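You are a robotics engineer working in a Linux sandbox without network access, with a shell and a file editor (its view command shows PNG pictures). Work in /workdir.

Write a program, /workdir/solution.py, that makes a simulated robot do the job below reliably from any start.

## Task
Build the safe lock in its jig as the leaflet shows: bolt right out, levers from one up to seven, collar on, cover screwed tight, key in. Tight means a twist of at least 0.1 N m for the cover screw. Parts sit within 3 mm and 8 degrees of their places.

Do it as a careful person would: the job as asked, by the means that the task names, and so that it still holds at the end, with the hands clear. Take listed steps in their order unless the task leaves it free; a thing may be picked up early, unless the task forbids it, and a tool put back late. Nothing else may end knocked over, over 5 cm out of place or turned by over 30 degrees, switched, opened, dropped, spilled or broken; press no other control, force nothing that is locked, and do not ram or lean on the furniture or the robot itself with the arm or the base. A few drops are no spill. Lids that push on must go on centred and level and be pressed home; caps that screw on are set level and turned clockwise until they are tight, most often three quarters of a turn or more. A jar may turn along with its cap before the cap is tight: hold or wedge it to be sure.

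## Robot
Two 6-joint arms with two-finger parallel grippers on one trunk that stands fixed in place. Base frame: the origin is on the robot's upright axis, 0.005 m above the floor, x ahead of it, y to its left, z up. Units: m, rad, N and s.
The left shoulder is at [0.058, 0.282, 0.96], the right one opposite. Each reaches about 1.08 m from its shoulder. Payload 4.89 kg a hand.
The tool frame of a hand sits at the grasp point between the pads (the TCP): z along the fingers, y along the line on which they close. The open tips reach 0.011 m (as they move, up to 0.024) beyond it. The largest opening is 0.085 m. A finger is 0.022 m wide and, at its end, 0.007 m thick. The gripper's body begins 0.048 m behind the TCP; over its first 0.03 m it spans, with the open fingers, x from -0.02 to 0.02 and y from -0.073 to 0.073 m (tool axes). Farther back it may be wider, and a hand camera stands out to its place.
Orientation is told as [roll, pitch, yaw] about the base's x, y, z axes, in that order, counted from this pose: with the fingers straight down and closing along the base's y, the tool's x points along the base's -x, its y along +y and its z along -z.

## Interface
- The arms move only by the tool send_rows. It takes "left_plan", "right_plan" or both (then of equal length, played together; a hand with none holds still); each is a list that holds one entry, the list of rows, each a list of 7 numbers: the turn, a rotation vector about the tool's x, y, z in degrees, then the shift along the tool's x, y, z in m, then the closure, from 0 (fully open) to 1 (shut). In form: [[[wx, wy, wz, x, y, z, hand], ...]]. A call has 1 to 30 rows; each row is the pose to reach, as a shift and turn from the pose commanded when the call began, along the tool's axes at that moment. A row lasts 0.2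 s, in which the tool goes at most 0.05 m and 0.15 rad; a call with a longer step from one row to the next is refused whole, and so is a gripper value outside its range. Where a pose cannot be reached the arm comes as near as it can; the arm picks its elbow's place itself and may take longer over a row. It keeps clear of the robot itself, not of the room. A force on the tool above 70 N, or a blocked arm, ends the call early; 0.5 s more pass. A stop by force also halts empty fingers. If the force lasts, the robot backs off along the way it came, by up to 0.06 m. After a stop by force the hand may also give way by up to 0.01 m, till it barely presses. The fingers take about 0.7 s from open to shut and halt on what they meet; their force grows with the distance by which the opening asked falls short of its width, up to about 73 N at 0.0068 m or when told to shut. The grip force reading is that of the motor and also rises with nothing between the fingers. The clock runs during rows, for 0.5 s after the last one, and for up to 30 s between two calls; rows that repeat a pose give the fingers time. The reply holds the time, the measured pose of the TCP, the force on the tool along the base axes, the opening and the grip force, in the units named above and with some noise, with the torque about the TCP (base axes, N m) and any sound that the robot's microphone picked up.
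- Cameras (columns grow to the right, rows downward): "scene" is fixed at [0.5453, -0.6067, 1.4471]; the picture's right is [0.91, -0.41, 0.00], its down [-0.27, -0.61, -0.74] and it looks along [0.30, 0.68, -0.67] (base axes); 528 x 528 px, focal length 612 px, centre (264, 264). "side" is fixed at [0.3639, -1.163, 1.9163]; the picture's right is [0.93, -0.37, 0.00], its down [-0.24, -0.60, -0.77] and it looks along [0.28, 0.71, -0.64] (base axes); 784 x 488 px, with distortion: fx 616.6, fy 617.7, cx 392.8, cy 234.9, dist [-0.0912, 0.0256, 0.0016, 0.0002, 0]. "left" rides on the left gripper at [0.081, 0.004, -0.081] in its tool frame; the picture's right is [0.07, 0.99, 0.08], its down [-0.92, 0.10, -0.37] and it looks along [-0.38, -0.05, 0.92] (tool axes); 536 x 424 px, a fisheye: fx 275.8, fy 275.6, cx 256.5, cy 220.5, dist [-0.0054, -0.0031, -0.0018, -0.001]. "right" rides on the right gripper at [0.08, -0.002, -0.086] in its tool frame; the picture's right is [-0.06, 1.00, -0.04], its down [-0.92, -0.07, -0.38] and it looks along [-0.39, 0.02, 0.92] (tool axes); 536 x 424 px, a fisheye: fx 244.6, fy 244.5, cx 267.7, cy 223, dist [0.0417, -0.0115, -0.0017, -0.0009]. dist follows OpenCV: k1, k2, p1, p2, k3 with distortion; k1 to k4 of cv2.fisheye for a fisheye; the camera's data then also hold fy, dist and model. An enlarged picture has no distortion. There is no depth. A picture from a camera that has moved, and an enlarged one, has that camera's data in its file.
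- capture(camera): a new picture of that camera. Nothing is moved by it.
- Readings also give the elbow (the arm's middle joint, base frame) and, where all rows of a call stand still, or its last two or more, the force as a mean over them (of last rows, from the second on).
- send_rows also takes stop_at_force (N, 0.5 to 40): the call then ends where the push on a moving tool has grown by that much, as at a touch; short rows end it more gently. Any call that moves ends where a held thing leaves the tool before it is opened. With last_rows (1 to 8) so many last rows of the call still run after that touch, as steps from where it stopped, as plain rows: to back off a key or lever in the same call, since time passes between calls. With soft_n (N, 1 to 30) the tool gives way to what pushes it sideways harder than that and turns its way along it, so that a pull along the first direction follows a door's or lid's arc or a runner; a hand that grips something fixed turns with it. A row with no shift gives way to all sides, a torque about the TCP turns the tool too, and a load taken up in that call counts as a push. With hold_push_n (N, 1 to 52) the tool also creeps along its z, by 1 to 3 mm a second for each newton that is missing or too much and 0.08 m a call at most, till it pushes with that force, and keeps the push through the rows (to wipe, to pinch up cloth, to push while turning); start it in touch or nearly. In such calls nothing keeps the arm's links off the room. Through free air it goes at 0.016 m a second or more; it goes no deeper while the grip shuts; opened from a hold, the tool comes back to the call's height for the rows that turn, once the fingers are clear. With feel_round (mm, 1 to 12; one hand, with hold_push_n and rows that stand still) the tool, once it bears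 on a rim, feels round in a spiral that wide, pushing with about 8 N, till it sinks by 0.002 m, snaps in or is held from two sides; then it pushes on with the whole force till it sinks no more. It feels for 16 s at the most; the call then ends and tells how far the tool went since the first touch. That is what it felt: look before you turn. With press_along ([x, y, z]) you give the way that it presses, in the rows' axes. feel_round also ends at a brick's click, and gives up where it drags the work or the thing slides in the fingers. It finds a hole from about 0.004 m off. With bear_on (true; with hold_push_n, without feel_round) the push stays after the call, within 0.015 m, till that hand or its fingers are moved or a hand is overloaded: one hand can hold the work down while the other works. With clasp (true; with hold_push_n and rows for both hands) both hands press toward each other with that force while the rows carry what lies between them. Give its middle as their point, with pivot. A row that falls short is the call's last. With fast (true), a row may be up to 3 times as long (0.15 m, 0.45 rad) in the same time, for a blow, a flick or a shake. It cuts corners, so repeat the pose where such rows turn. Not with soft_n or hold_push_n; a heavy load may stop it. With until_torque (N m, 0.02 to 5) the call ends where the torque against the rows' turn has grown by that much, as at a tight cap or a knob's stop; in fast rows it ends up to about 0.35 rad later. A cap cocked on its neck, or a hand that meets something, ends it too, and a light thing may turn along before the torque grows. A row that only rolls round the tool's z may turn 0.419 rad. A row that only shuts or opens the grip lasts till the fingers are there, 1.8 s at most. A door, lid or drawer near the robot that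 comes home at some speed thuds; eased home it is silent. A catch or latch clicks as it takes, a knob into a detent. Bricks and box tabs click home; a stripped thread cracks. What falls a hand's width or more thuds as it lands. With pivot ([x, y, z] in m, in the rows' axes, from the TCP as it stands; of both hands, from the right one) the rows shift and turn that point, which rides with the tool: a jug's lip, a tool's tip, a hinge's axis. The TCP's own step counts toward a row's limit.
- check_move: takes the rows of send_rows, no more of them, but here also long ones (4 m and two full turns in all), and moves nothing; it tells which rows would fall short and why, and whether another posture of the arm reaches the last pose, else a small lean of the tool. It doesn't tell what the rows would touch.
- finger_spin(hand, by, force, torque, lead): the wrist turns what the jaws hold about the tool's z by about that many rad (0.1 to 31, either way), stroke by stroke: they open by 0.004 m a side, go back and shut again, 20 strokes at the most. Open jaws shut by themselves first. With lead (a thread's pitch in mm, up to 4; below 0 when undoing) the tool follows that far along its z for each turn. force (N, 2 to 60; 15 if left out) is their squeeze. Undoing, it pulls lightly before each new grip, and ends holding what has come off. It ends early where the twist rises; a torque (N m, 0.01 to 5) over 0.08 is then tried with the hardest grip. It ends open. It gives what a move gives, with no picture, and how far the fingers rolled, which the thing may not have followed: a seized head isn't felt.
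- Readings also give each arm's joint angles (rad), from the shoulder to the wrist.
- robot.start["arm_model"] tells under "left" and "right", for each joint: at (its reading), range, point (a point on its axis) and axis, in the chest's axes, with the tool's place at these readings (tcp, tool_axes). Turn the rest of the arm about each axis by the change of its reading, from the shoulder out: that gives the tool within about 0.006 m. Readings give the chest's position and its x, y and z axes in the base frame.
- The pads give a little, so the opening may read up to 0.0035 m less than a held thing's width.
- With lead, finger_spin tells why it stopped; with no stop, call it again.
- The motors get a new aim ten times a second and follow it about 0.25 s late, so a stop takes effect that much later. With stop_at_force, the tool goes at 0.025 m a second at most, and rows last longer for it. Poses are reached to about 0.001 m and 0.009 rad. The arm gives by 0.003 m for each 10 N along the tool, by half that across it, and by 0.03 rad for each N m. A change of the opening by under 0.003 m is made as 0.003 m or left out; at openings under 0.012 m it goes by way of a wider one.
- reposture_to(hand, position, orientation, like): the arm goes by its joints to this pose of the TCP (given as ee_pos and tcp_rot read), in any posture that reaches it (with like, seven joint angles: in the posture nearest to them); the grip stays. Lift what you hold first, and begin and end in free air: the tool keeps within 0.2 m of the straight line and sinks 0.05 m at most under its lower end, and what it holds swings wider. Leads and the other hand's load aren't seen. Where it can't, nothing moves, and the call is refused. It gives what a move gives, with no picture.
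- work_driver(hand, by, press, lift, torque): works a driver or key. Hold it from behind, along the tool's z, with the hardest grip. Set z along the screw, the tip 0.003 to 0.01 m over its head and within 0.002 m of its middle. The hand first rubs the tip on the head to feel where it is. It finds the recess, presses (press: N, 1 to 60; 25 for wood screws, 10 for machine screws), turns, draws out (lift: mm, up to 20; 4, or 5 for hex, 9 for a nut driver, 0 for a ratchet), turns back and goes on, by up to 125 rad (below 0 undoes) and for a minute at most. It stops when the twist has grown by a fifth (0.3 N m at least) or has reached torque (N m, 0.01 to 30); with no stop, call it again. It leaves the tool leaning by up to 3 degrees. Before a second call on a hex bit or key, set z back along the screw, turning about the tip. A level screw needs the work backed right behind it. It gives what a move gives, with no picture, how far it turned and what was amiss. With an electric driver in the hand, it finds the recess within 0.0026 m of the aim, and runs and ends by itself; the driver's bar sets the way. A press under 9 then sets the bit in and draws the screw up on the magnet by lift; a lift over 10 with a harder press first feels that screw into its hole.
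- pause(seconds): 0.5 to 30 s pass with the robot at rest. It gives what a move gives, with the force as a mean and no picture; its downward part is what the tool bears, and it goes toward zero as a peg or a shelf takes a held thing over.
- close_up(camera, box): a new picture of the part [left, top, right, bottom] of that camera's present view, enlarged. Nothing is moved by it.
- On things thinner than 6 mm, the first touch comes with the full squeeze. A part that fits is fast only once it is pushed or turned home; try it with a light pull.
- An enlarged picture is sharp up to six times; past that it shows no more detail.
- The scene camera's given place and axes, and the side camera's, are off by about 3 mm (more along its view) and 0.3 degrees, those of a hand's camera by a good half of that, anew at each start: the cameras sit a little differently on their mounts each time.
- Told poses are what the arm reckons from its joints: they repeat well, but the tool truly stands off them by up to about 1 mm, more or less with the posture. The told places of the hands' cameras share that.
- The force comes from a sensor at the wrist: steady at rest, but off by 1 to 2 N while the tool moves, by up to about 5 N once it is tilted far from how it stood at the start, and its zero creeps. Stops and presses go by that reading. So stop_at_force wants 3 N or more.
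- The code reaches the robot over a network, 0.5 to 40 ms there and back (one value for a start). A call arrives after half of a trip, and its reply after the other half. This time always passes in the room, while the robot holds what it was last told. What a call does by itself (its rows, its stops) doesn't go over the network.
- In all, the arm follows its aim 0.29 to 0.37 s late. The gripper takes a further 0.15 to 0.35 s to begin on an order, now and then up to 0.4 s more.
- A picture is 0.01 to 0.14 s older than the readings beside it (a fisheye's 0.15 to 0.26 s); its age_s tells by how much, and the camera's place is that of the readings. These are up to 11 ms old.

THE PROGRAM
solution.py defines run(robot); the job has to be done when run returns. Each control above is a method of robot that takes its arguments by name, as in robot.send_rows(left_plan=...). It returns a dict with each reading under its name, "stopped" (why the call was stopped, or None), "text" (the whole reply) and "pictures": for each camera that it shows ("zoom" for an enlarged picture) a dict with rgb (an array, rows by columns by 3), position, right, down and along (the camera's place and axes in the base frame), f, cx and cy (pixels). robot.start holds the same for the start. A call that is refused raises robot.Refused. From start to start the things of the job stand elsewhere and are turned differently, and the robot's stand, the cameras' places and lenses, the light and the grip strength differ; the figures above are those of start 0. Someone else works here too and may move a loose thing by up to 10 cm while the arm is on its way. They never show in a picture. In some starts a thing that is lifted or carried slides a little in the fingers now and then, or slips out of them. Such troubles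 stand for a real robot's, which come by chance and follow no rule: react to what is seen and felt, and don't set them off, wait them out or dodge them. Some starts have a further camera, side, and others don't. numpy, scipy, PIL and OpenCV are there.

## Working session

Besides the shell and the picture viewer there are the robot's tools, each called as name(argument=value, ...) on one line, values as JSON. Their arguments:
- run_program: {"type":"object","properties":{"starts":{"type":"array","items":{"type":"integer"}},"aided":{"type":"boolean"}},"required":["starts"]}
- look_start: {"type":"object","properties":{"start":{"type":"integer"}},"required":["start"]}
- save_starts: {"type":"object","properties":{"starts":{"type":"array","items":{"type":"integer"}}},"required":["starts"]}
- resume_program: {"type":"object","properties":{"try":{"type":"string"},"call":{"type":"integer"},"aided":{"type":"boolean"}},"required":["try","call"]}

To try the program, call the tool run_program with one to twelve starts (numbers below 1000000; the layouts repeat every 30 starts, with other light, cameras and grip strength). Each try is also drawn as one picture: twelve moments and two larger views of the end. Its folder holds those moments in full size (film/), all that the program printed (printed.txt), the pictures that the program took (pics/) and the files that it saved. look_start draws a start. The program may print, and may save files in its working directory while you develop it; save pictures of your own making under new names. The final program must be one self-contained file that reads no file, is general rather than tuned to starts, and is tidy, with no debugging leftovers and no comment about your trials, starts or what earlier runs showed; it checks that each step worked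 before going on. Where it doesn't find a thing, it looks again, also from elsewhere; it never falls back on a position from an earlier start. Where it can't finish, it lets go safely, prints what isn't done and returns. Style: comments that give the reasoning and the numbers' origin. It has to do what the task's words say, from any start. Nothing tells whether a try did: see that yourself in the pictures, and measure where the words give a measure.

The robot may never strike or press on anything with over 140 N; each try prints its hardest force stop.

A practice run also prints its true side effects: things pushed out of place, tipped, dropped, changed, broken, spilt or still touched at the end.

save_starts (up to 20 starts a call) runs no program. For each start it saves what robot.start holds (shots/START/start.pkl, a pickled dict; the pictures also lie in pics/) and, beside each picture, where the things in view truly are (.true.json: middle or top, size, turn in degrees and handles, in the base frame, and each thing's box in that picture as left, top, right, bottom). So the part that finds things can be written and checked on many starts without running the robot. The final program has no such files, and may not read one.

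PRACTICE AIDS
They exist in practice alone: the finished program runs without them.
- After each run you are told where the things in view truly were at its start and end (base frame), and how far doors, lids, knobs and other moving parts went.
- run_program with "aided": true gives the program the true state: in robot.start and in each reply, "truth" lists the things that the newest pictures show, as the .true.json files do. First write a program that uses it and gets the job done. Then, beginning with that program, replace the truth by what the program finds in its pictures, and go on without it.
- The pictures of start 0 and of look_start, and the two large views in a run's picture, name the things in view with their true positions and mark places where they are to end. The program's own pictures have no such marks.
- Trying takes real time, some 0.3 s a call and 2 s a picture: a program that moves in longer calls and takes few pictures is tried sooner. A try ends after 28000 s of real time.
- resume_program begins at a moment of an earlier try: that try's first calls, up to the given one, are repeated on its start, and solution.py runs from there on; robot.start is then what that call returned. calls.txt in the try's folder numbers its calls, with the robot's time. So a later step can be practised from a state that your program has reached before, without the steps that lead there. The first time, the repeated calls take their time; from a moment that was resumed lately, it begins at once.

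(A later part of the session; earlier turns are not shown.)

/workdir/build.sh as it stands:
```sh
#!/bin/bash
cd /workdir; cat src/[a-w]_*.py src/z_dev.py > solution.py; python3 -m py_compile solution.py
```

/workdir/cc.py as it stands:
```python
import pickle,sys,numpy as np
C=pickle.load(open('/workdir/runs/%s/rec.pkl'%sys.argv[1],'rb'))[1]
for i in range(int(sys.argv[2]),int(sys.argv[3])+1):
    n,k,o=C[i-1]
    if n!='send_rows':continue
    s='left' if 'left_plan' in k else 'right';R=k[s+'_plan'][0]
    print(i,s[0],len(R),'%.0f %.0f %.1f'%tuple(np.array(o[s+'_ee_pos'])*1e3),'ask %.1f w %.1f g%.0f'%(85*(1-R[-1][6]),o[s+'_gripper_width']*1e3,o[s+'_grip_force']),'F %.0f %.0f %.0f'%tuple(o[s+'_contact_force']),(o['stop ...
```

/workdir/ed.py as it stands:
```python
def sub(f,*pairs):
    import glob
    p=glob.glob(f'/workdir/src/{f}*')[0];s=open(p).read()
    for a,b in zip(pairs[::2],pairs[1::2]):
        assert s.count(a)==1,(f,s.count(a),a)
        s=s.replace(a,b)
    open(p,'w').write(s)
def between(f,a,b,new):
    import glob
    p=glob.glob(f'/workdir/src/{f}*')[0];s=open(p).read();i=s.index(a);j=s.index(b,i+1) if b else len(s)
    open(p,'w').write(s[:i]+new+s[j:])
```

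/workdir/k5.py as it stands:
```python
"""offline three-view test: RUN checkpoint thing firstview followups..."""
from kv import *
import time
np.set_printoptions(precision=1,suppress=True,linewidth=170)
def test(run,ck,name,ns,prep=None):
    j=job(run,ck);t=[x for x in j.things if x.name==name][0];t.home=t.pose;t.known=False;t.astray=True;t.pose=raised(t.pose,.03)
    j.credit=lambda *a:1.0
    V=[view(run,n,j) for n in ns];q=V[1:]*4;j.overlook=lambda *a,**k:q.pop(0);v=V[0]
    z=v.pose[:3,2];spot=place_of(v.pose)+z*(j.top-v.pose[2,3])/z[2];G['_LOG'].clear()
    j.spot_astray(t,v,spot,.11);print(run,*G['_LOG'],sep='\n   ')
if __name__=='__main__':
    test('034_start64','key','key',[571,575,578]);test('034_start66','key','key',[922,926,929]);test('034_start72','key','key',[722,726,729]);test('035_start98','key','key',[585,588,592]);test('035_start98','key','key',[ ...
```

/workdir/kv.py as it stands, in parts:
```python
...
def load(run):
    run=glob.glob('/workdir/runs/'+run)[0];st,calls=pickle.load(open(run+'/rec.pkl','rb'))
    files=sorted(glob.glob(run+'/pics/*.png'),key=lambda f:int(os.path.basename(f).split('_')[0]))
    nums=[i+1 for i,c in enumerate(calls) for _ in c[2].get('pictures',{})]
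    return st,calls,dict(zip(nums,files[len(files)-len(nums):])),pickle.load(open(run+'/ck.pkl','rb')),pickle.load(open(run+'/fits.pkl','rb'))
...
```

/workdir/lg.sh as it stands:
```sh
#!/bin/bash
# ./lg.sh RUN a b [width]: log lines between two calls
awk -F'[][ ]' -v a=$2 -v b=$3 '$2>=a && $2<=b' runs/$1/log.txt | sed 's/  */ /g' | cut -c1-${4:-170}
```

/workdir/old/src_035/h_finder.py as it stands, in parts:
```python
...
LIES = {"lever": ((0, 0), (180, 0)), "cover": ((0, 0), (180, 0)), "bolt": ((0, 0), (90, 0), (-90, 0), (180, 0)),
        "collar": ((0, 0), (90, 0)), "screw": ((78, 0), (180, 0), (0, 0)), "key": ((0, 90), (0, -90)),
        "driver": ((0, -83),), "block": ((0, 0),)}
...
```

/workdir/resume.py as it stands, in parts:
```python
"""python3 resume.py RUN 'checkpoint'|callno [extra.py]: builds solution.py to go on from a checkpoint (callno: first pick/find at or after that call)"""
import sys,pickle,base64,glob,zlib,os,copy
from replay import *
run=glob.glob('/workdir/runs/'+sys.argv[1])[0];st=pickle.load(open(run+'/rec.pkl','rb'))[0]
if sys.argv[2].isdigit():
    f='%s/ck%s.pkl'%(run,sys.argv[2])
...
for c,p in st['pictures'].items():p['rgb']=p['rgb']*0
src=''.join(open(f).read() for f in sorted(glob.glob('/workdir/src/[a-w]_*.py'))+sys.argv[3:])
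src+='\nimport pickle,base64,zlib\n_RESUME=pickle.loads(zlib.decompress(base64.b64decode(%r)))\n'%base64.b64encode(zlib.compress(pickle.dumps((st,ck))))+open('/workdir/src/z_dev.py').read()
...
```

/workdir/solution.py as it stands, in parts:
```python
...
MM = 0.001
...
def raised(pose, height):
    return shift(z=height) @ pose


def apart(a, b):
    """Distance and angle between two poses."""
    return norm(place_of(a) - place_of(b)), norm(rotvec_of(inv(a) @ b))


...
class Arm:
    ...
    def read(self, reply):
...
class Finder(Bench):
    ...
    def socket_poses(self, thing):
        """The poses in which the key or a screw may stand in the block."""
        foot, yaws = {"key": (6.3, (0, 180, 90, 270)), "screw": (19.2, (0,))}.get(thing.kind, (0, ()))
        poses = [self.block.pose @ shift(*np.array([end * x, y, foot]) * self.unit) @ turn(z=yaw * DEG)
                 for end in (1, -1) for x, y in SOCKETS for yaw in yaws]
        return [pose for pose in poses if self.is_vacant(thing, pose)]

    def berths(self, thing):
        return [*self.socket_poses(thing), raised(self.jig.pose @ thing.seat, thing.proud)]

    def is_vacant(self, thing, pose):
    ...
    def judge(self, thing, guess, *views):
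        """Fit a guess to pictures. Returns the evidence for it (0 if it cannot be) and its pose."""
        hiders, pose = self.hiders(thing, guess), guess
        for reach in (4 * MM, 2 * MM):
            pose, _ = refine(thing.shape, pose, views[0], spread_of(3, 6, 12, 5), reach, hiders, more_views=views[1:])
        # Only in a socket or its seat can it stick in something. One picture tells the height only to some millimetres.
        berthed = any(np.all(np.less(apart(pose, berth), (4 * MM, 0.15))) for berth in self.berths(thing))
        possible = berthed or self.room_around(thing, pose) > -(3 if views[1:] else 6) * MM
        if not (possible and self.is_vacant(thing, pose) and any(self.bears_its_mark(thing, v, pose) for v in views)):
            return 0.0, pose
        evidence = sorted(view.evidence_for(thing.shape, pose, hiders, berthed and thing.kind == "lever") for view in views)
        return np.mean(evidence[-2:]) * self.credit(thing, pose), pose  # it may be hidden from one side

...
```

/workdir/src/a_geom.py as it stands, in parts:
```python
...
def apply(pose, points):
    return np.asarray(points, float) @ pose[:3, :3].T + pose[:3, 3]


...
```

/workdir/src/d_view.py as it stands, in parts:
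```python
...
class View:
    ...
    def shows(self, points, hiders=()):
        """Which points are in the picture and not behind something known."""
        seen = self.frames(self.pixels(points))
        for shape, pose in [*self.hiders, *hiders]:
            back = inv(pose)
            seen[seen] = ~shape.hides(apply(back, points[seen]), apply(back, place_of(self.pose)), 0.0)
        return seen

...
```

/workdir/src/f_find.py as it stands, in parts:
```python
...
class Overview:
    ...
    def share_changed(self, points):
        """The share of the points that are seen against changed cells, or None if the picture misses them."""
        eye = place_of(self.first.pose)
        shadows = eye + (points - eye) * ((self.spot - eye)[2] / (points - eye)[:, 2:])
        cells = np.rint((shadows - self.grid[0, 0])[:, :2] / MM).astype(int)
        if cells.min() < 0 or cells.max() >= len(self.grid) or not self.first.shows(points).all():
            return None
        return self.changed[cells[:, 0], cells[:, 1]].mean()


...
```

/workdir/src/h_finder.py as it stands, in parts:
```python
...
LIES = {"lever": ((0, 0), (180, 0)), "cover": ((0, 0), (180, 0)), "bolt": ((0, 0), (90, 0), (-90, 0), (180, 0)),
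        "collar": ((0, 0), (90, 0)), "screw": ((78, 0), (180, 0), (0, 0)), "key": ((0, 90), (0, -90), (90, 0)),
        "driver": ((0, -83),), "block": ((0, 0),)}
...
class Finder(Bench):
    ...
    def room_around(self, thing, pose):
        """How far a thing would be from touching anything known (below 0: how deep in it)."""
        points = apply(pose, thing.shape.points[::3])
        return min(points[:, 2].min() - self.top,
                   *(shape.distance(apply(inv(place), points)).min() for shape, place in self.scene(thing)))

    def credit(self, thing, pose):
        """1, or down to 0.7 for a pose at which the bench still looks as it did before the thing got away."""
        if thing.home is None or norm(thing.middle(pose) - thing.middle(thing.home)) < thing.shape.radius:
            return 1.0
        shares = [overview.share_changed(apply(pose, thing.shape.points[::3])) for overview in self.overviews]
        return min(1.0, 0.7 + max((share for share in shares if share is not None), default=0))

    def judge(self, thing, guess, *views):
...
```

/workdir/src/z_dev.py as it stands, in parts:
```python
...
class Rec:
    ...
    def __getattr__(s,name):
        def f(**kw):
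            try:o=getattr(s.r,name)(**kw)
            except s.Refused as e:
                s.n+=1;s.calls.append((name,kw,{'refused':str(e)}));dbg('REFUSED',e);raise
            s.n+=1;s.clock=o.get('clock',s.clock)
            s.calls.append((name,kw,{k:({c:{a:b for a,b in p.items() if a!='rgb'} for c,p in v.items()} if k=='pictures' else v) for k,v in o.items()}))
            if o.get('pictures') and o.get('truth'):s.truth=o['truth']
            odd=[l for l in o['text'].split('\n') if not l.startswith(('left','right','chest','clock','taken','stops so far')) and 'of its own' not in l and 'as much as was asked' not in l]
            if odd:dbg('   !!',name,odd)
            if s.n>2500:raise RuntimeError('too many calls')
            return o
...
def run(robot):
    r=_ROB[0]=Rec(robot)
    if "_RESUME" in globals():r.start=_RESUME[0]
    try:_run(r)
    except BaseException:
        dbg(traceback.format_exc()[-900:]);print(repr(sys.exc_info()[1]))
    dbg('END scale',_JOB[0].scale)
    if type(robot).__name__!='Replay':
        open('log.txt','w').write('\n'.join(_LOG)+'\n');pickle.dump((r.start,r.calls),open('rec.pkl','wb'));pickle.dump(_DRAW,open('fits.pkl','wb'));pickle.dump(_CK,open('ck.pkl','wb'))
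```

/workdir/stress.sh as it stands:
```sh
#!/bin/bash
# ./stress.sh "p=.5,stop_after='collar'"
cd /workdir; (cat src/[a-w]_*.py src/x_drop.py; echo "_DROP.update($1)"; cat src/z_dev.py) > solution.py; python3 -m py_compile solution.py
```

```bash
cd /workdir && python3 - <<'E'
from ed import *
sub('h_','''        return [*self.socket_poses(thing), raised(self.jig.pose @ thing.seat, thing.proud)]
''','''        """The poses in which a thing may stick in something. The key's socket hides its bit, but takes it only one way."""
        sockets = [thing.home] if thing is self.key and thing.home is not None else self.socket_poses(thing)
        return [*sockets, raised(self.jig.pose @ thing.seat, thing.proud)]
''','''        # Only in a socket or its seat can it stick in something. One picture tells the height only to some millimetres.
        berthed = any(np.all(np.less(apart(pose, berth), (4 * MM, 0.15))) for berth in self.berths(thing))
''','''        berthed = any(np.all(np.less(apart(pose, berth), (4 * MM, 0.15))) for berth in self.berths(thing))
        # One picture tells the height only to some millimetres.
''')
s=open('resume.py').read()
i=s.index("run=glob.glob");k=s.index("src=''.join")
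body=s[i:k].replace('sys.argv[1]','A').replace('sys.argv[2]','B')
s='''"""python3 resume.py RUN:checkpoint|callno ... [extra.py]: builds solution.py to go on from any of these moments"""\n'''+s[s.index('import sys'):i]+'def snap(A,B):\n'+''.join('    '+l+'\n' for l in body.splitlines())+'''    clock=[c[2]['clock'] for c in pickle.load(open(run+'/rec.pkl','rb'))[1][:ck['n']] if 'clock' in c[2]][-1];print(A,'call',ck['n'],clock);return st,ck,clock
S=[snap(*a.split(':')) for a in sys.argv[1:] if ':' in a]
src=''.join(open(f).read() for f in sorted(glob.glob('/workdir/src/[a-w]_*.py'))+[a for a in sys.argv[1:] if ':' not in a])
src+='\\nimport pickle,base64,zlib\\n_ALL=pickle.loads(zlib.decompress(base64.b64decode(%r)));_RESUME=[]\\n'%base64.b64encode(zlib.compress(pickle.dumps(S)))+open('/workdir/src/z_dev.py').read()
open('/workdir/solution.py','w').write(src);compile(src,'s','exec')
'''
open('resume.py','w').write(s)
sub('z_','''    if "_RESUME" in globals():r.start''','''    if "_ALL" in globals():_RESUME[:]=min(_ALL,key=lambda s:abs(s[2]-robot.start['clock']))
    if "_RESUME" in globals():r.start''')
E
time python3 resume.py 035_start91:343 035_start98:571 034_start66:908 034_start64:558 034_start67:952; ls -la solution.py
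```

```text
End('snapshot')
035_start91 call 343 666.2
End('snapshot')
035_start98 call 571 1143.5
End('snapshot')
034_start66 call 908 1674.6
End('snapshot')
034_start64 call 558 1155.7
End('snapshot')
034_start67 call 952 1730.8
-rw-r--r-- 1 agent agent 9741644 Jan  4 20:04 solution.py
real	3m58.322s
user	3m57.994s
sys	0m1.121s
```

resume_program(try="035_start91", call=343, aided=true)

```text
start 91: the program ran to its end; ended at 1535 s after 373 calls; force stops 0; side effects: none; picture: runs/036_start91/film.png
truly, at the start (base frame, m): red marked lever middle [0.861, 0.138, 0.754], turned -95.0 degrees; white marked lever middle [0.804, 0.142, 0.754], turned -97.0 degrees; green marked lever middle [0.874, 0.225, 0.754], turned -96.0 degrees; yellow marked lever middle [0.761, 0.238, 0.754], turned -99.0 degrees; blue marked lever middle [0.924, 0.201, 0.753], turned -99.0 degrees; orange marked lever middle [0.813, 0.231, 0.754], turned -97.0 degrees; black marked lever middle [0.758, 0.141, 0.754], turned -85.0 degrees; lever collar middle [0.921, 0.137, 0.755], turned -95.0 degrees; lock bolt middle [0.641, -0.224, 0.746], turned -103.0 degrees; lock cover middle [0.752, -0.252, 0.742], turned 79.0 degrees; safe key middle [0.914, -0.231, 0.784], turned -95.0 degrees; cover screw middle [0.907, -0.274, 0.762], turned -95.0 degrees; cover screw middle [0.904, -0.317, 0.762], turned -95.0 degrees
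truly, at the end (base frame, m): red marked lever middle [0.857, -0.044, 0.754], turned -95.0 degrees; white marked lever middle [0.857, -0.044, 0.756], turned -95.0 degrees; green marked lever middle [0.859, -0.045, 0.759], turned -95.0 degrees; yellow marked lever middle [0.858, -0.044, 0.761], turned -95.0 degrees; blue marked lever middle [0.858, -0.044, 0.763], turned -95.0 degrees; orange marked lever middle [0.857, -0.044, 0.766], turned -95.0 degrees; black marked lever middle [0.858, -0.045, 0.768], turned -95.0 degrees; lever collar middle [0.861, -0.019, 0.771], turned -162.0 degrees; lock bolt middle [0.856, -0.07, 0.762], turned -95.0 degrees; lock cover middle [0.851, -0.053, 0.782], turned -95.0 degrees; safe key middle [0.832, -0.052, 0.793], turned -95.0 degrees; cover screw middle [0.826, -0.003, 0.773], turned -68.0 degrees; cover screw middle [0.876, -0.103, 0.773], turned 171.0 degrees; stubby screwdriver middle [0.828, -0.373, 0.751], turned 26.0 degrees
The lock is built.
```

resume_program(try="035_start98", call=571, aided=true)

```text
start 98: the program ran to its end; ended at 1240 s after 47 calls; force stops 0; side effects: none; picture: runs/037_start98/film.png
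truly, at the start (base frame, m): red marked lever middle [0.763, 0.144, 0.754], turned 77.0 degrees; white marked lever middle [0.879, 0.216, 0.754], turned -107.0 degrees; green marked lever middle [0.932, 0.21, 0.754], turned -100.0 degrees; yellow marked lever middle [0.768, 0.215, 0.754], turned -100.0 degrees; blue marked lever middle [0.81, 0.135, 0.754], turned -90.0 degrees; orange marked lever middle [0.878, 0.141, 0.754], turned 80.0 degrees; black marked lever middle [0.818, 0.214, 0.754], turned -104.0 degrees; lever collar middle [0.927, 0.116, 0.755], turned -96.0 degrees; lock bolt middle [0.624, -0.331, 0.747], turned 71.0 degrees; lock cover middle [0.74, -0.295, 0.743], turned 1.0 degrees; safe key middle [0.914, -0.251, 0.785], turned -96.0 degrees; cover screw middle [0.904, -0.294, 0.764], turned -96.0 degrees; cover screw middle [0.9, -0.338, 0.764], turned -96.0 degrees
truly, at the end (base frame, m): red marked lever middle [0.859, -0.063, 0.755], turned -95.0 degrees; white marked lever middle [0.858, -0.063, 0.757], turned -95.0 degrees; green marked lever middle [0.861, -0.063, 0.76], turned -95.0 degrees; yellow marked lever middle [0.86, -0.063, 0.762], turned -95.0 degrees; blue marked lever middle [0.86, -0.063, 0.764], turned -96.0 degrees; orange marked lever middle [0.859, -0.063, 0.767], turned -96.0 degrees; black marked lever middle [0.86, -0.063, 0.769], turned -96.0 degrees; lever collar middle [0.863, -0.038, 0.773], turned -98.0 degrees; lock bolt middle [0.858, -0.089, 0.763], turned -96.0 degrees; lock cover middle [0.853, -0.072, 0.784], turned -96.0 degrees; safe key middle [0.833, -0.07, 0.795], turned -96.0 degrees; cover screw middle [0.877, -0.124, 0.774], turned 92.0 degrees; cover screw middle [0.828, -0.021, 0.774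], turned 159.0 degrees; stubby screwdriver middle [0.892, -0.446, 0.744], turned -37.0 degrees
The lock is built.
```

resume_program(try="034_start66", call=908, aided=true)

```text
start 66: the program ran to its end; ended at 1881 s after 89 calls; force stops 0; side effects: none; picture: runs/038_start66/film.png
truly, at the start (base frame, m): red marked lever middle [0.804, 0.176, 0.763], turned -81.0 degrees; white marked lever middle [0.857, 0.273, 0.763], turned -85.0 degrees; green marked lever middle [0.857, 0.198, 0.763], turned -77.0 degrees; yellow marked lever middle [0.746, 0.266, 0.763], turned -94.0 degrees; blue marked lever middle [0.757, 0.192, 0.763], turned -100.0 degrees; orange marked lever middle [0.81, 0.268, 0.763], turned -81.0 degrees; black marked lever middle [0.916, 0.259, 0.763], turned -93.0 degrees; lever collar middle [0.92, 0.176, 0.764], turned -91.0 degrees; lock bolt middle [0.71, -0.218, 0.756], turned 66.0 degrees; lock cover middle [0.833, -0.246, 0.751], turned -65.0 degrees; safe key middle [0.941, -0.189, 0.795], turned -91.0 degrees; cover screw middle [0.937, -0.234, 0.773], turned -91.0 degrees; cover screw middle [0.936, -0.279, 0.773], turned -91.0 degrees; stubby screwdriver middle [0.8, -0.433, 0.76], turned 70.0 degrees
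truly, at the end (base frame, m): red marked lever middle [0.871, -0.008, 0.764], turned -90.0 degrees; white marked lever middle [0.869, -0.008, 0.766], turned -91.0 degrees; green marked lever middle [0.872, -0.009, 0.769], turned -91.0 degrees; yellow marked lever middle [0.87, -0.009, 0.771], turned -91.0 degrees; blue marked lever middle [0.872, -0.009, 0.774], turned -90.0 degrees; orange marked lever middle [0.87, -0.008, 0.776], turned -91.0 degrees; black marked lever middle [0.871, -0.009, 0.779], turned -90.0 degrees; lever collar middle [0.872, 0.017, 0.782], turned 102.0 degrees; lock bolt middle [0.872, -0.035, 0.772], turned -90.0 degrees; lock cover middle [0.864, -0.018, 0.793], turned -91.0 degrees; safe key middle [0.844, -0.018, 0.805], turned -91.0 degrees; cover screw middle [0.835, 0.032, 0.784], turned 47.0 degrees; cover screw middle [0.894, -0.068, 0.784], turned 34.0 degrees; stubby screwdriver middle [0.798, -0.433, 0.76], turned 70.0 degrees
The lock is built.
```

resume_program(try="034_start64", call=558, aided=true)

```text
start 64: the program ran to its end; ended at 1282 s after 56 calls; force stops 0; side effects: none; picture: runs/039_start64/film.png
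truly, at the start (base frame, m): red marked lever middle [0.911, 0.206, 0.767], turned -94.0 degrees; white marked lever middle [0.792, 0.204, 0.767], turned -104.0 degrees; green marked lever middle [0.738, 0.125, 0.767], turned 88.0 degrees; yellow marked lever middle [0.794, 0.13, 0.767], turned 80.0 degrees; blue marked lever middle [0.747, 0.201, 0.767], turned 89.0 degrees; orange marked lever middle [0.852, 0.214, 0.767], turned -94.0 degrees; black marked lever middle [0.845, 0.127, 0.767], turned 95.0 degrees; lever collar middle [0.904, 0.11, 0.768], turned -94.0 degrees; lock bolt middle [0.615, -0.221, 0.759], turned 88.0 degrees; lock cover middle [0.751, -0.273, 0.755], turned 53.0 degrees; safe key middle [0.903, -0.258, 0.797], turned -94.0 degrees; cover screw middle [0.895, -0.301, 0.775], turned -94.0 degrees; cover screw middle [0.892, -0.344, 0.775], turned -94.0 degrees; stubby screwdriver middle [0.903, -0.424, 0.763], turned -10.0 degrees
truly, at the end (base frame, m): red marked lever middle [0.843, -0.072, 0.767], turned -94.0 degrees; white marked lever middle [0.841, -0.072, 0.769], turned -94.0 degrees; green marked lever middle [0.844, -0.072, 0.772], turned -94.0 degrees; yellow marked lever middle [0.842, -0.072, 0.774], turned -94.0 degrees; blue marked lever middle [0.843, -0.072, 0.776], turned -94.0 degrees; orange marked lever middle [0.842, -0.072, 0.779], turned -94.0 degrees; black marked lever middle [0.843, -0.072, 0.781], turned -94.0 degrees; lever collar middle [0.846, -0.047, 0.784], turned 141.0 degrees; lock bolt middle [0.842, -0.098, 0.775], turned -94.0 degrees; lock cover middle [0.835, -0.081, 0.795], turned -94.0 degrees; safe key middle [0.817, -0.079, 0.807], turned -94.0 degrees; cover screw middle [0.81, -0.031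, 0.786], turned 98.0 degrees; cover screw middle [0.862, -0.131, 0.786], turned 171.0 degrees; stubby screwdriver middle [0.903, -0.425, 0.763], turned -23.0 degrees
The lock is built.
```

resume_program(try="034_start67", call=952, aided=true)

```text
start 67: the program ran to its end; ended at 5676 s after 1058 calls; force stops 0; side effects: none; picture: runs/040_start67/film.png
truly, at the start (base frame, m): red marked lever middle [0.928, 0.28, 0.75], turned -92.0 degrees; white marked lever middle [0.873, 0.293, 0.75], turned -96.0 degrees; green marked lever middle [0.761, 0.229, 0.75], turned 76.0 degrees; yellow marked lever middle [0.762, 0.31, 0.75], turned -95.0 degrees; blue marked lever middle [0.817, 0.293, 0.75], turned -91.0 degrees; orange marked lever middle [0.804, 0.208, 0.75], turned -85.0 degrees; black marked lever middle [0.867, 0.215, 0.75], turned 82.0 degrees; lever collar middle [0.923, 0.196, 0.751], turned -95.0 degrees; lock bolt middle [0.687, -0.078, 0.743], turned -134.0 degrees; lock cover middle [0.834, -0.164, 0.738], turned -99.0 degrees; safe key middle [0.917, -0.171, 0.781], turned -95.0 degrees; cover screw middle [0.909, -0.215, 0.759], turned -95.0 degrees; cover screw middle [0.905, -0.259, 0.759], turned -95.0 degrees; stubby screwdriver middle [0.804, -0.355, 0.747], turned -25.0 degrees
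truly, at the end (base frame, m): red marked lever middle [0.859, 0.015, 0.75], turned -95.0 degrees; white marked lever middle [0.858, 0.015, 0.753], turned -95.0 degrees; green marked lever middle [0.861, 0.015, 0.755], turned -95.0 degrees; yellow marked lever middle [0.858, 0.015, 0.758], turned -96.0 degrees; blue marked lever middle [0.86, 0.015, 0.76], turned -96.0 degrees; orange marked lever middle [0.858, 0.015, 0.763], turned -96.0 degrees; black marked lever middle [0.86, 0.015, 0.765], turned -95.0 degrees; lever collar middle [0.863, 0.04, 0.768], turned 2.0 degrees; lock bolt middle [0.859, -0.011, 0.758], turned -95.0 degrees; lock cover middle [0.852, 0.006, 0.779], turned -95.0 degrees; safe key middle [0.984, -0.225, 0.734], turned 81.0 degrees; cover screw middle [0.827, 0.057, 0.77], turned -130.0 degrees; cover screw middle [0.878, -0.046, 0.77], turned -29.0 degrees; stubby screwdriver middle [0.802, -0.359, 0.747], turned -28.0 degrees
Stopped: not found: key.
Not done: key is not in place.
```

```bash
cd /workdir && cat sv.py; python3 sv.py '03[6-9]*' | cut -c1-170; ./lg.sh 040_start67 0 130 140 | grep -v leads
```

```text
import sys,re,glob
for f in sorted(glob.glob('/workdir/runs/%s/log.txt'%sys.argv[1])):
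    print('##',f.split('/')[-2]);out=[];on=False
    for l in open(f):
        l=re.sub(' +',' ',l.rstrip());n=re.match(r'\[(\d+)',l);n=n[1] if n else ''
        if 'PRACTICE DROP' in l or 'left the tool' in l:out.append('\n %s %s:'%(n,'DROP '+' '.join(l.split('DROP ')[1].split()[:-2]) if 'DROP' in l else 'SLIP'));on=True
        elif 'NOTE blots' in l:out.append('b'+','.join(re.findall(r'\((\d+), ',l)))
        elif '] astray' in l:out.append('e'+re.search(r'sup 0?(\S+)',l)[1])
        elif 'NOTE astray' in l:
            m=re.search(r'err \[(.*)\].*tilt (\S+)',l);out.append('FOUND@%s(%dmm t%s)'%(n,sum(float(x)**2 for x in m[1].split())**.5,m[2]) if m else 'none' if 'False' in l else 'FOUND?')
        elif '] grip ' in l and on:out.append(('pinch' if 'pinch' in l else 'grip')+re.search(r' (r|l)\w+ cost (-?\d+)',l).expand(r'\1\2'))
        elif 'fit#' in l and float(re.search(r'sup (\S+)',l)[1])<.5 and ' slid ' not in l and ' _t ' not in l:out.append(re.search(r'fit(#\d+) (\S+) sup 0?(\S+)',l).expand(r'\2\1=\3').replace('look_',''))
        elif 'SEATED' in l and on:out.append('OK');on=False
        elif 'NOTE' in l and 'slipped' not in l:
            if not on:out.append('\n '+n)
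            out.append('-'.join(l.split('NOTE ')[1].split()[:2]));on=True
        elif '!!' in l and 'torque grew' not in l or 'REFUSED' in l:out.append('<%s %s>'%(n,l.split('] ',1)[1][:110]))
        elif 'END' in l:out.append('\n '+l[:22])
    print(' '.join(out).lstrip('\n'))
## 036_start91
b347 e.73 FOUND@24(0mm t79/78) 
 32 set-down b361,45,36 e.69 FOUND@59(0mm t79/78) pinchr9 handover-screw OK 
 [373 1535s] END scale 
## 037_start98
 1 SLIP: b40,36 e.70 FOUND@28(1mm t0/0) gripr1 OK 
 [47 1240s] END scale 1
## 038_start66
b1947,1638 e.75 FOUND@28(1mm t90/90) 
 31 drag-0.0 b1471,1345 e.61 FOUND@54(0mm t90/90) pinchr7 handover-key OK 
 [89 1881s] END scale 1
## 039_start64
b602 e.55 FOUND@27(2mm t98/98) 
 35 handover-key OK 
 [56 1282s] END scale 1
[4 1735s] fit#0 look_at_case sup 0.98 (852.3 5.9 771.4 y-94.8 t0.1) moved 0.4mm 0.1deg
[4 1735s] fit#1 shoot_bolt sup 0.71 (862.6 42.5 745.8 y-94.4 t0.1) moved 2.0mm 0.4deg
[4 1735s] bolt lacks 2.0
[4 1735s] NOTE shoot bolt
[4 1735s] grip bolt right cost -0.4 {'point': array([109.85, 0. , 3. ]), 'width': 0.027, 'pitch': 0.279, 'opening': 0.037, 'cost': -0.412}
[14 1755s] fit#2 look_at_case sup 0.97 (852.4 5.9 771.3 y-94.8 t0.1) moved 0.5mm 0.1deg
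[14 1755s] fit#3 shoot_bolt sup 0.56 (861.9 40.2 745.7 y-94.3 t0.1) moved 0.8mm 0.5deg
[14 1755s] bolt lacks -0.2
[17 1759s] ===== key
[27 1775s] NOTE blots [(376, array([215., 137.]))]
[38 1805s] astray key 1 9 sup 0.44 (964.1 -109.6 775.3 y-6.4 t89.8) credit 1.00 room 16.2
[46 1831s] astray key 0 1 sup 0.30 (869.8 -213.1 787.0 y80.0 t88.0) credit 1.00 room 19.3
[54 1879s] astray key 2 9 sup 0.41 (947.0 -237.8 771.8 y170.3 t89.5) credit 1.00 room 11.2
[62 1905s] astray key 1 1 sup 0.32 (915.5 -209.1 805.0 y-10.1 t110.6) credit 1.00 room 8.8
[62 1905s] NOTE astray key False 135.3s 
[72 1934s] astray key 1 11 sup 0.49 (956.4 -186.3 771.9 y173.8 t89.2) credit 1.00 room 15.1
[80 1959s] astray key 0 1 sup 0.32 (876.2 -209.0 770.1 y88.4 t81.4) credit 1.00 room 3.0
[88 2008s] astray key 5 14 sup 0.52 (924.3 -201.6 818.6 y-102.5 t141.8) credit 1.00 room 15.5
[96 2032s] astray key 1 4 sup 0.40 (953.5 -185.0 789.7 y174.3 t89.7) credit 1.00 room 21.9
[96 2032s] NOTE astray key False 137.0s 
[106 2068s] astray key 3 7 sup 0.44 (949.9 -179.1 765.1 y172.9 t89.8) credit 1.00 room 8.0
[114 2093s] astray key 1 2 sup 0.37 (880.3 -214.5 766.8 y84.9 t87.7) credit 1.00 room -0.8
[122 2141s] astray key 2 20 sup 0.50 (940.2 -217.7 733.7 y75.5 t90.3) credit 0.70 room -0.1
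[130 2165s] astray key 0 2 sup 0.52 (961.5 -134.3 749.5 y-3.1 t88.5) credit 1.00 room 1.6
[130 2165s] NOTE astray key False 160.0s 
```

```bash
cd /workdir && python3 - <<'E'
from ed import *
sub('h_','(0, -90), (90, 0)),','(0, -90)),',
'''        shares = [overview.share_changed(apply(pose, thing.shape.points[::3])) for overview in self.overviews]
        return min(1.0, 0.7 + max((share for share in shares if share is not None), default=0))
''','''        points = apply(pose, thing.shape.points[::3])
        return min(1.0, 0.7 + max(overview.share_changed(points) for overview in self.overviews))
''')
sub('f_','''against changed cells, or None if the picture misses them."""''','''against changed cells."""''',
'''        if cells.min() < 0 or cells.max() >= len(self.grid) or not self.first.shows(points).all():
            return None
        return self.changed[cells[:, 0], cells[:, 1]].mean()
''','''        cells = cells[np.all((cells >= 0) & (cells < len(self.grid)), axis=1)]
        return self.changed[cells[:, 0], cells[:, 1]].sum() / len(points)
''')
E
./build.sh; python3 - <<'E'
from k5 import *
test('034_start64','key','key',[571,575,578]);test('039_start64','key','key',[20,24,27])
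E
./lg.sh 039_start64 15 28 140; ./lg.sh 040_start67 27 70 140 | grep leads; python3 fits.py 040_start67 v/a.png 3 450 c31 c65 c99
```

```text
034_start64
   [0 0s] leads ['0.59', '0.57', '0.57', '0.54', '0.53']
   [0 0s] astray key 8 8 sup 0.40 (744.8 -97.9 766.6 y-1.9 t91.1) credit 1.00 room 5.3
   [0 0s] astray key 0 8 sup 0.39 (751.3 -11.7 765.7 y-5.1 t89.5) credit 1.00 room 5.0
   [0 0s] leads ['0.77', '0.77', '0.76', '0.76', '0.74']
   [0 0s] astray key 17 27 sup 0.49 (751.7 -6.2 765.9 y-4.3 t89.7) credit 1.00 room 5.1
   [0 0s] astray key 8 9 sup 0.51 (745.1 -101.6 761.6 y-4.4 t17.9) credit 1.00 room 4.7
   [0 0s] NOTE astray key False 60.7s 
039_start64
   [0 0s] leads ['0.57', '0.57', '0.54', '0.53', '0.52']
   [0 0s] astray key 5 7 sup 0.39 (743.4 -100.3 772.1 y4.2 t86.8) credit 1.00 room 9.0
   [0 0s] astray key 3 2 sup 0.37 (745.4 -94.5 764.7 y-8.8 t88.1) credit 1.00 room 2.0
   [0 0s] leads ['0.86', '0.80', '0.79', '0.77', '0.76']
   [0 0s] astray key 34 7 sup 0.51 (744.6 -102.3 764.3 y-4.5 t17.6) credit 1.00 room 5.7
   [0 0s] astray key 27 7 sup 0.48 (752.0 -57.2 844.1 y-49.5 t146.7) credit 1.00 room 4.3
   [0 0s] NOTE astray key False 54.2s 
[17 1178s] NOTE blots [(602, array([ 22., -86.]))]
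[20 1183s] leads ['0.59', '0.59', '0.59', '0.58', '0.55']
[27 1204s] astray key 12 4 sup 0.55 (795.5 -101.3 772.6 y-95.6 t98.4) credit 1.00 room -1.8
[27 1204s] fit#2 _t sup 0.56 (795.5 -101.3 772.6 y-95.6 t98.4) moved 0.0mm 0.0deg
[27 1204s] NOTE astray key True 29.0s err [2.1 0.1 0.1] yaw -96/-95 tilt 98/98
[27 1204s] grip key right cost 8.9 {'point': array([ 0. , 0. , 40.12]), 'width': 0.007, 'probe': 0.004, 'pinch': 1, 'opening': 0.013, 'cost'
[31 1784s] leads ['0.53', '0.50', '0.49', '0.49', '0.48']
[46 1831s] leads ['0.54', '0.53', '0.52', '0.51', '0.50']
[65 1914s] leads ['0.61', '0.60', '0.58', '0.57', '0.55']
```

View /workdir/v/a.png

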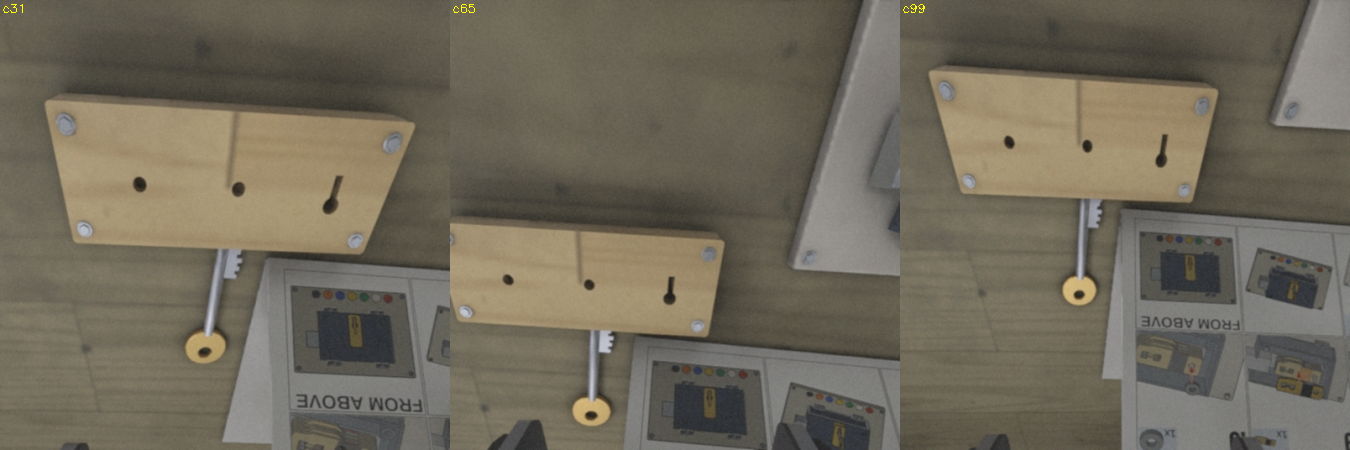

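```bash
cd /workdir && python3 - <<'E'
from ed import *
sub('h_','(0, -90)),','(0, -90), (90, 0)),')
sub('z_',"if s.n>2500:","if s.n>(400 if '_ALL' in globals() else 2500):")
E
python3 resume.py 034_start67:952
```

```text
034_start67 call 952 1730.8
```

resume_program(try="034_start67", call=952, aided=true)

```text
start 67: the program ran to its end; ended at 2091 s after 140 calls; force stops 0; side effects: none; picture: runs/041_start67/film.png
truly, at the start (base frame, m): red marked lever middle [0.928, 0.28, 0.75], turned -92.0 degrees; white marked lever middle [0.873, 0.293, 0.75], turned -96.0 degrees; green marked lever middle [0.761, 0.229, 0.75], turned 76.0 degrees; yellow marked lever middle [0.762, 0.31, 0.75], turned -95.0 degrees; blue marked lever middle [0.817, 0.293, 0.75], turned -91.0 degrees; orange marked lever middle [0.804, 0.208, 0.75], turned -85.0 degrees; black marked lever middle [0.867, 0.215, 0.75], turned 82.0 degrees; lever collar middle [0.923, 0.196, 0.751], turned -95.0 degrees; lock bolt middle [0.687, -0.078, 0.743], turned -134.0 degrees; lock cover middle [0.834, -0.164, 0.738], turned -99.0 degrees; safe key middle [0.917, -0.171, 0.781], turned -95.0 degrees; cover screw middle [0.909, -0.215, 0.759], turned -95.0 degrees; cover screw middle [0.905, -0.259, 0.759], turned -95.0 degrees; stubby screwdriver middle [0.804, -0.355, 0.747], turned -25.0 degrees
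truly, at the end (base frame, m): lever collar middle [0.863, 0.04, 0.768], turned 2.0 degrees; lock bolt middle [0.859, -0.011, 0.758], turned -95.0 degrees; lock cover middle [0.852, 0.006, 0.779], turned -95.0 degrees; safe key middle [0.832, 0.008, 0.791], turned -94.0 degrees; cover screw middle [0.827, 0.057, 0.77], turned -130.0 degrees; cover screw middle [0.878, -0.046, 0.77], turned -29.0 degrees; stubby screwdriver middle [0.802, -0.359, 0.747], turned -28.0 degrees
The lock is built.
```

```bash
cd /workdir && python3 sv.py '041*' | cut -c1-400
```

```text
## 041_start67
 4 shoot-bolt gripr-0 b373 e.46 e.72 FOUND@46(0mm t90/90) pinchr8 handover-key 
 55 SLIP: b973,930,531,380,315,229 e.47 e.37 e.38 e.40 none e.64 FOUND@109(0mm t91/90) pinchr8 handover-key OK 
 [140 2091s] END scale 
```

```bash
cd /workdir && ./lg.sh 041_start67 46 66 150; python3 cc.py 041_start67 48 56; ./stress.sh "p=0,kinds={'collar':.5,'screw':.45,'key':.5,'cover':.4,'driver':.4,'bolt':.3},over_case=.3,stop_after='none',budget=6000"
```

```text
[46 1826s] astray key 0 3 sup 0.72 (940.3 -217.4 733.7 y78.6 t90.1) credit 1.00 room 0.2
[46 1826s] fit#4 _t sup 0.83 (940.3 -217.4 733.7 y78.6 t90.1) moved 0.0mm 0.0deg
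[46 1826s] NOTE astray key True 46.2s err [ 0.5 0.1 -0.3] yaw 79/81 tilt 90/90
[46 1826s] grip key right cost 8.8 {'point': array([ 0. , 0. , 33.63]), 'width': 0.007, 'pitch': -0.419, 'probe': 0.004, 'pinch': 1, 'opening': 0.013,
[48 1836s] fit#5 look_closely sup 0.91 (940.8 -218.1 733.6 y82.1 t89.9) moved 1.0mm 2.4deg
[51 1841s] touch z 757.00 F 2.7
[52 1843s] gripped key width 6.7 of 6.9 70.7 [ 0.64 -0.01 2.7 ]
[54 1844s] fit#6 look_at_load sup 0.76 (940.5 -217.8 758.8 y81.0 t90.0) moved 0.2mm 0.2deg
[54 1844s] fit#7 slid sup 0.79 (943.1 -218.6 756.8 y86.7 t89.3) moved 1.9mm 1.1deg
[54 1844s] in hand key [-0.05 -0.18 -0.08] [ 0.12 0.19 -0.02] w 6.7
[54 1844s] NOTE handover key [ 0. 0. 64.72] 0.0 90.0
[55 1850s] !! send_rows ['stopped in row 25 (right hand): the held thing left the tool; the commanded pose is now the measured one']
[55 1850s] NOTE slipped key
[65 1867s] NOTE blots [(973, array([ 43., 113.])), (930, array([ 42., -176.])), (531, array([ 58., 152.])), (380, array([121., 131.])), (315, array([-
49 r 2 965 -221 770.0 ask 13.0 w 12.8 g0 F 0 0 -1 
50 r 13 965 -221 757.0 ask 13.0 w 12.8 g0 F 1 -0 1 row 13 the force on the too
51 r 3 965 -221 757.0 ask 13.0 w 12.8 g0 F 1 -0 3 
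52 r 3 965 -221 756.8 ask 2.9 w 6.7 g71 F 1 -0 3 
53 r 4 965 -221 781.9 ask 2.9 w 6.7 g71 F 0 -0 -1 
55 r 27 694 -47 857.9 ask 2.9 w 2.3 g0 F -1 -2 0 row 25 the held thing left 
56 r 21 798 9 1006.2 ask 2.9 w 2.3 g0 F -0 -0 -1 
```

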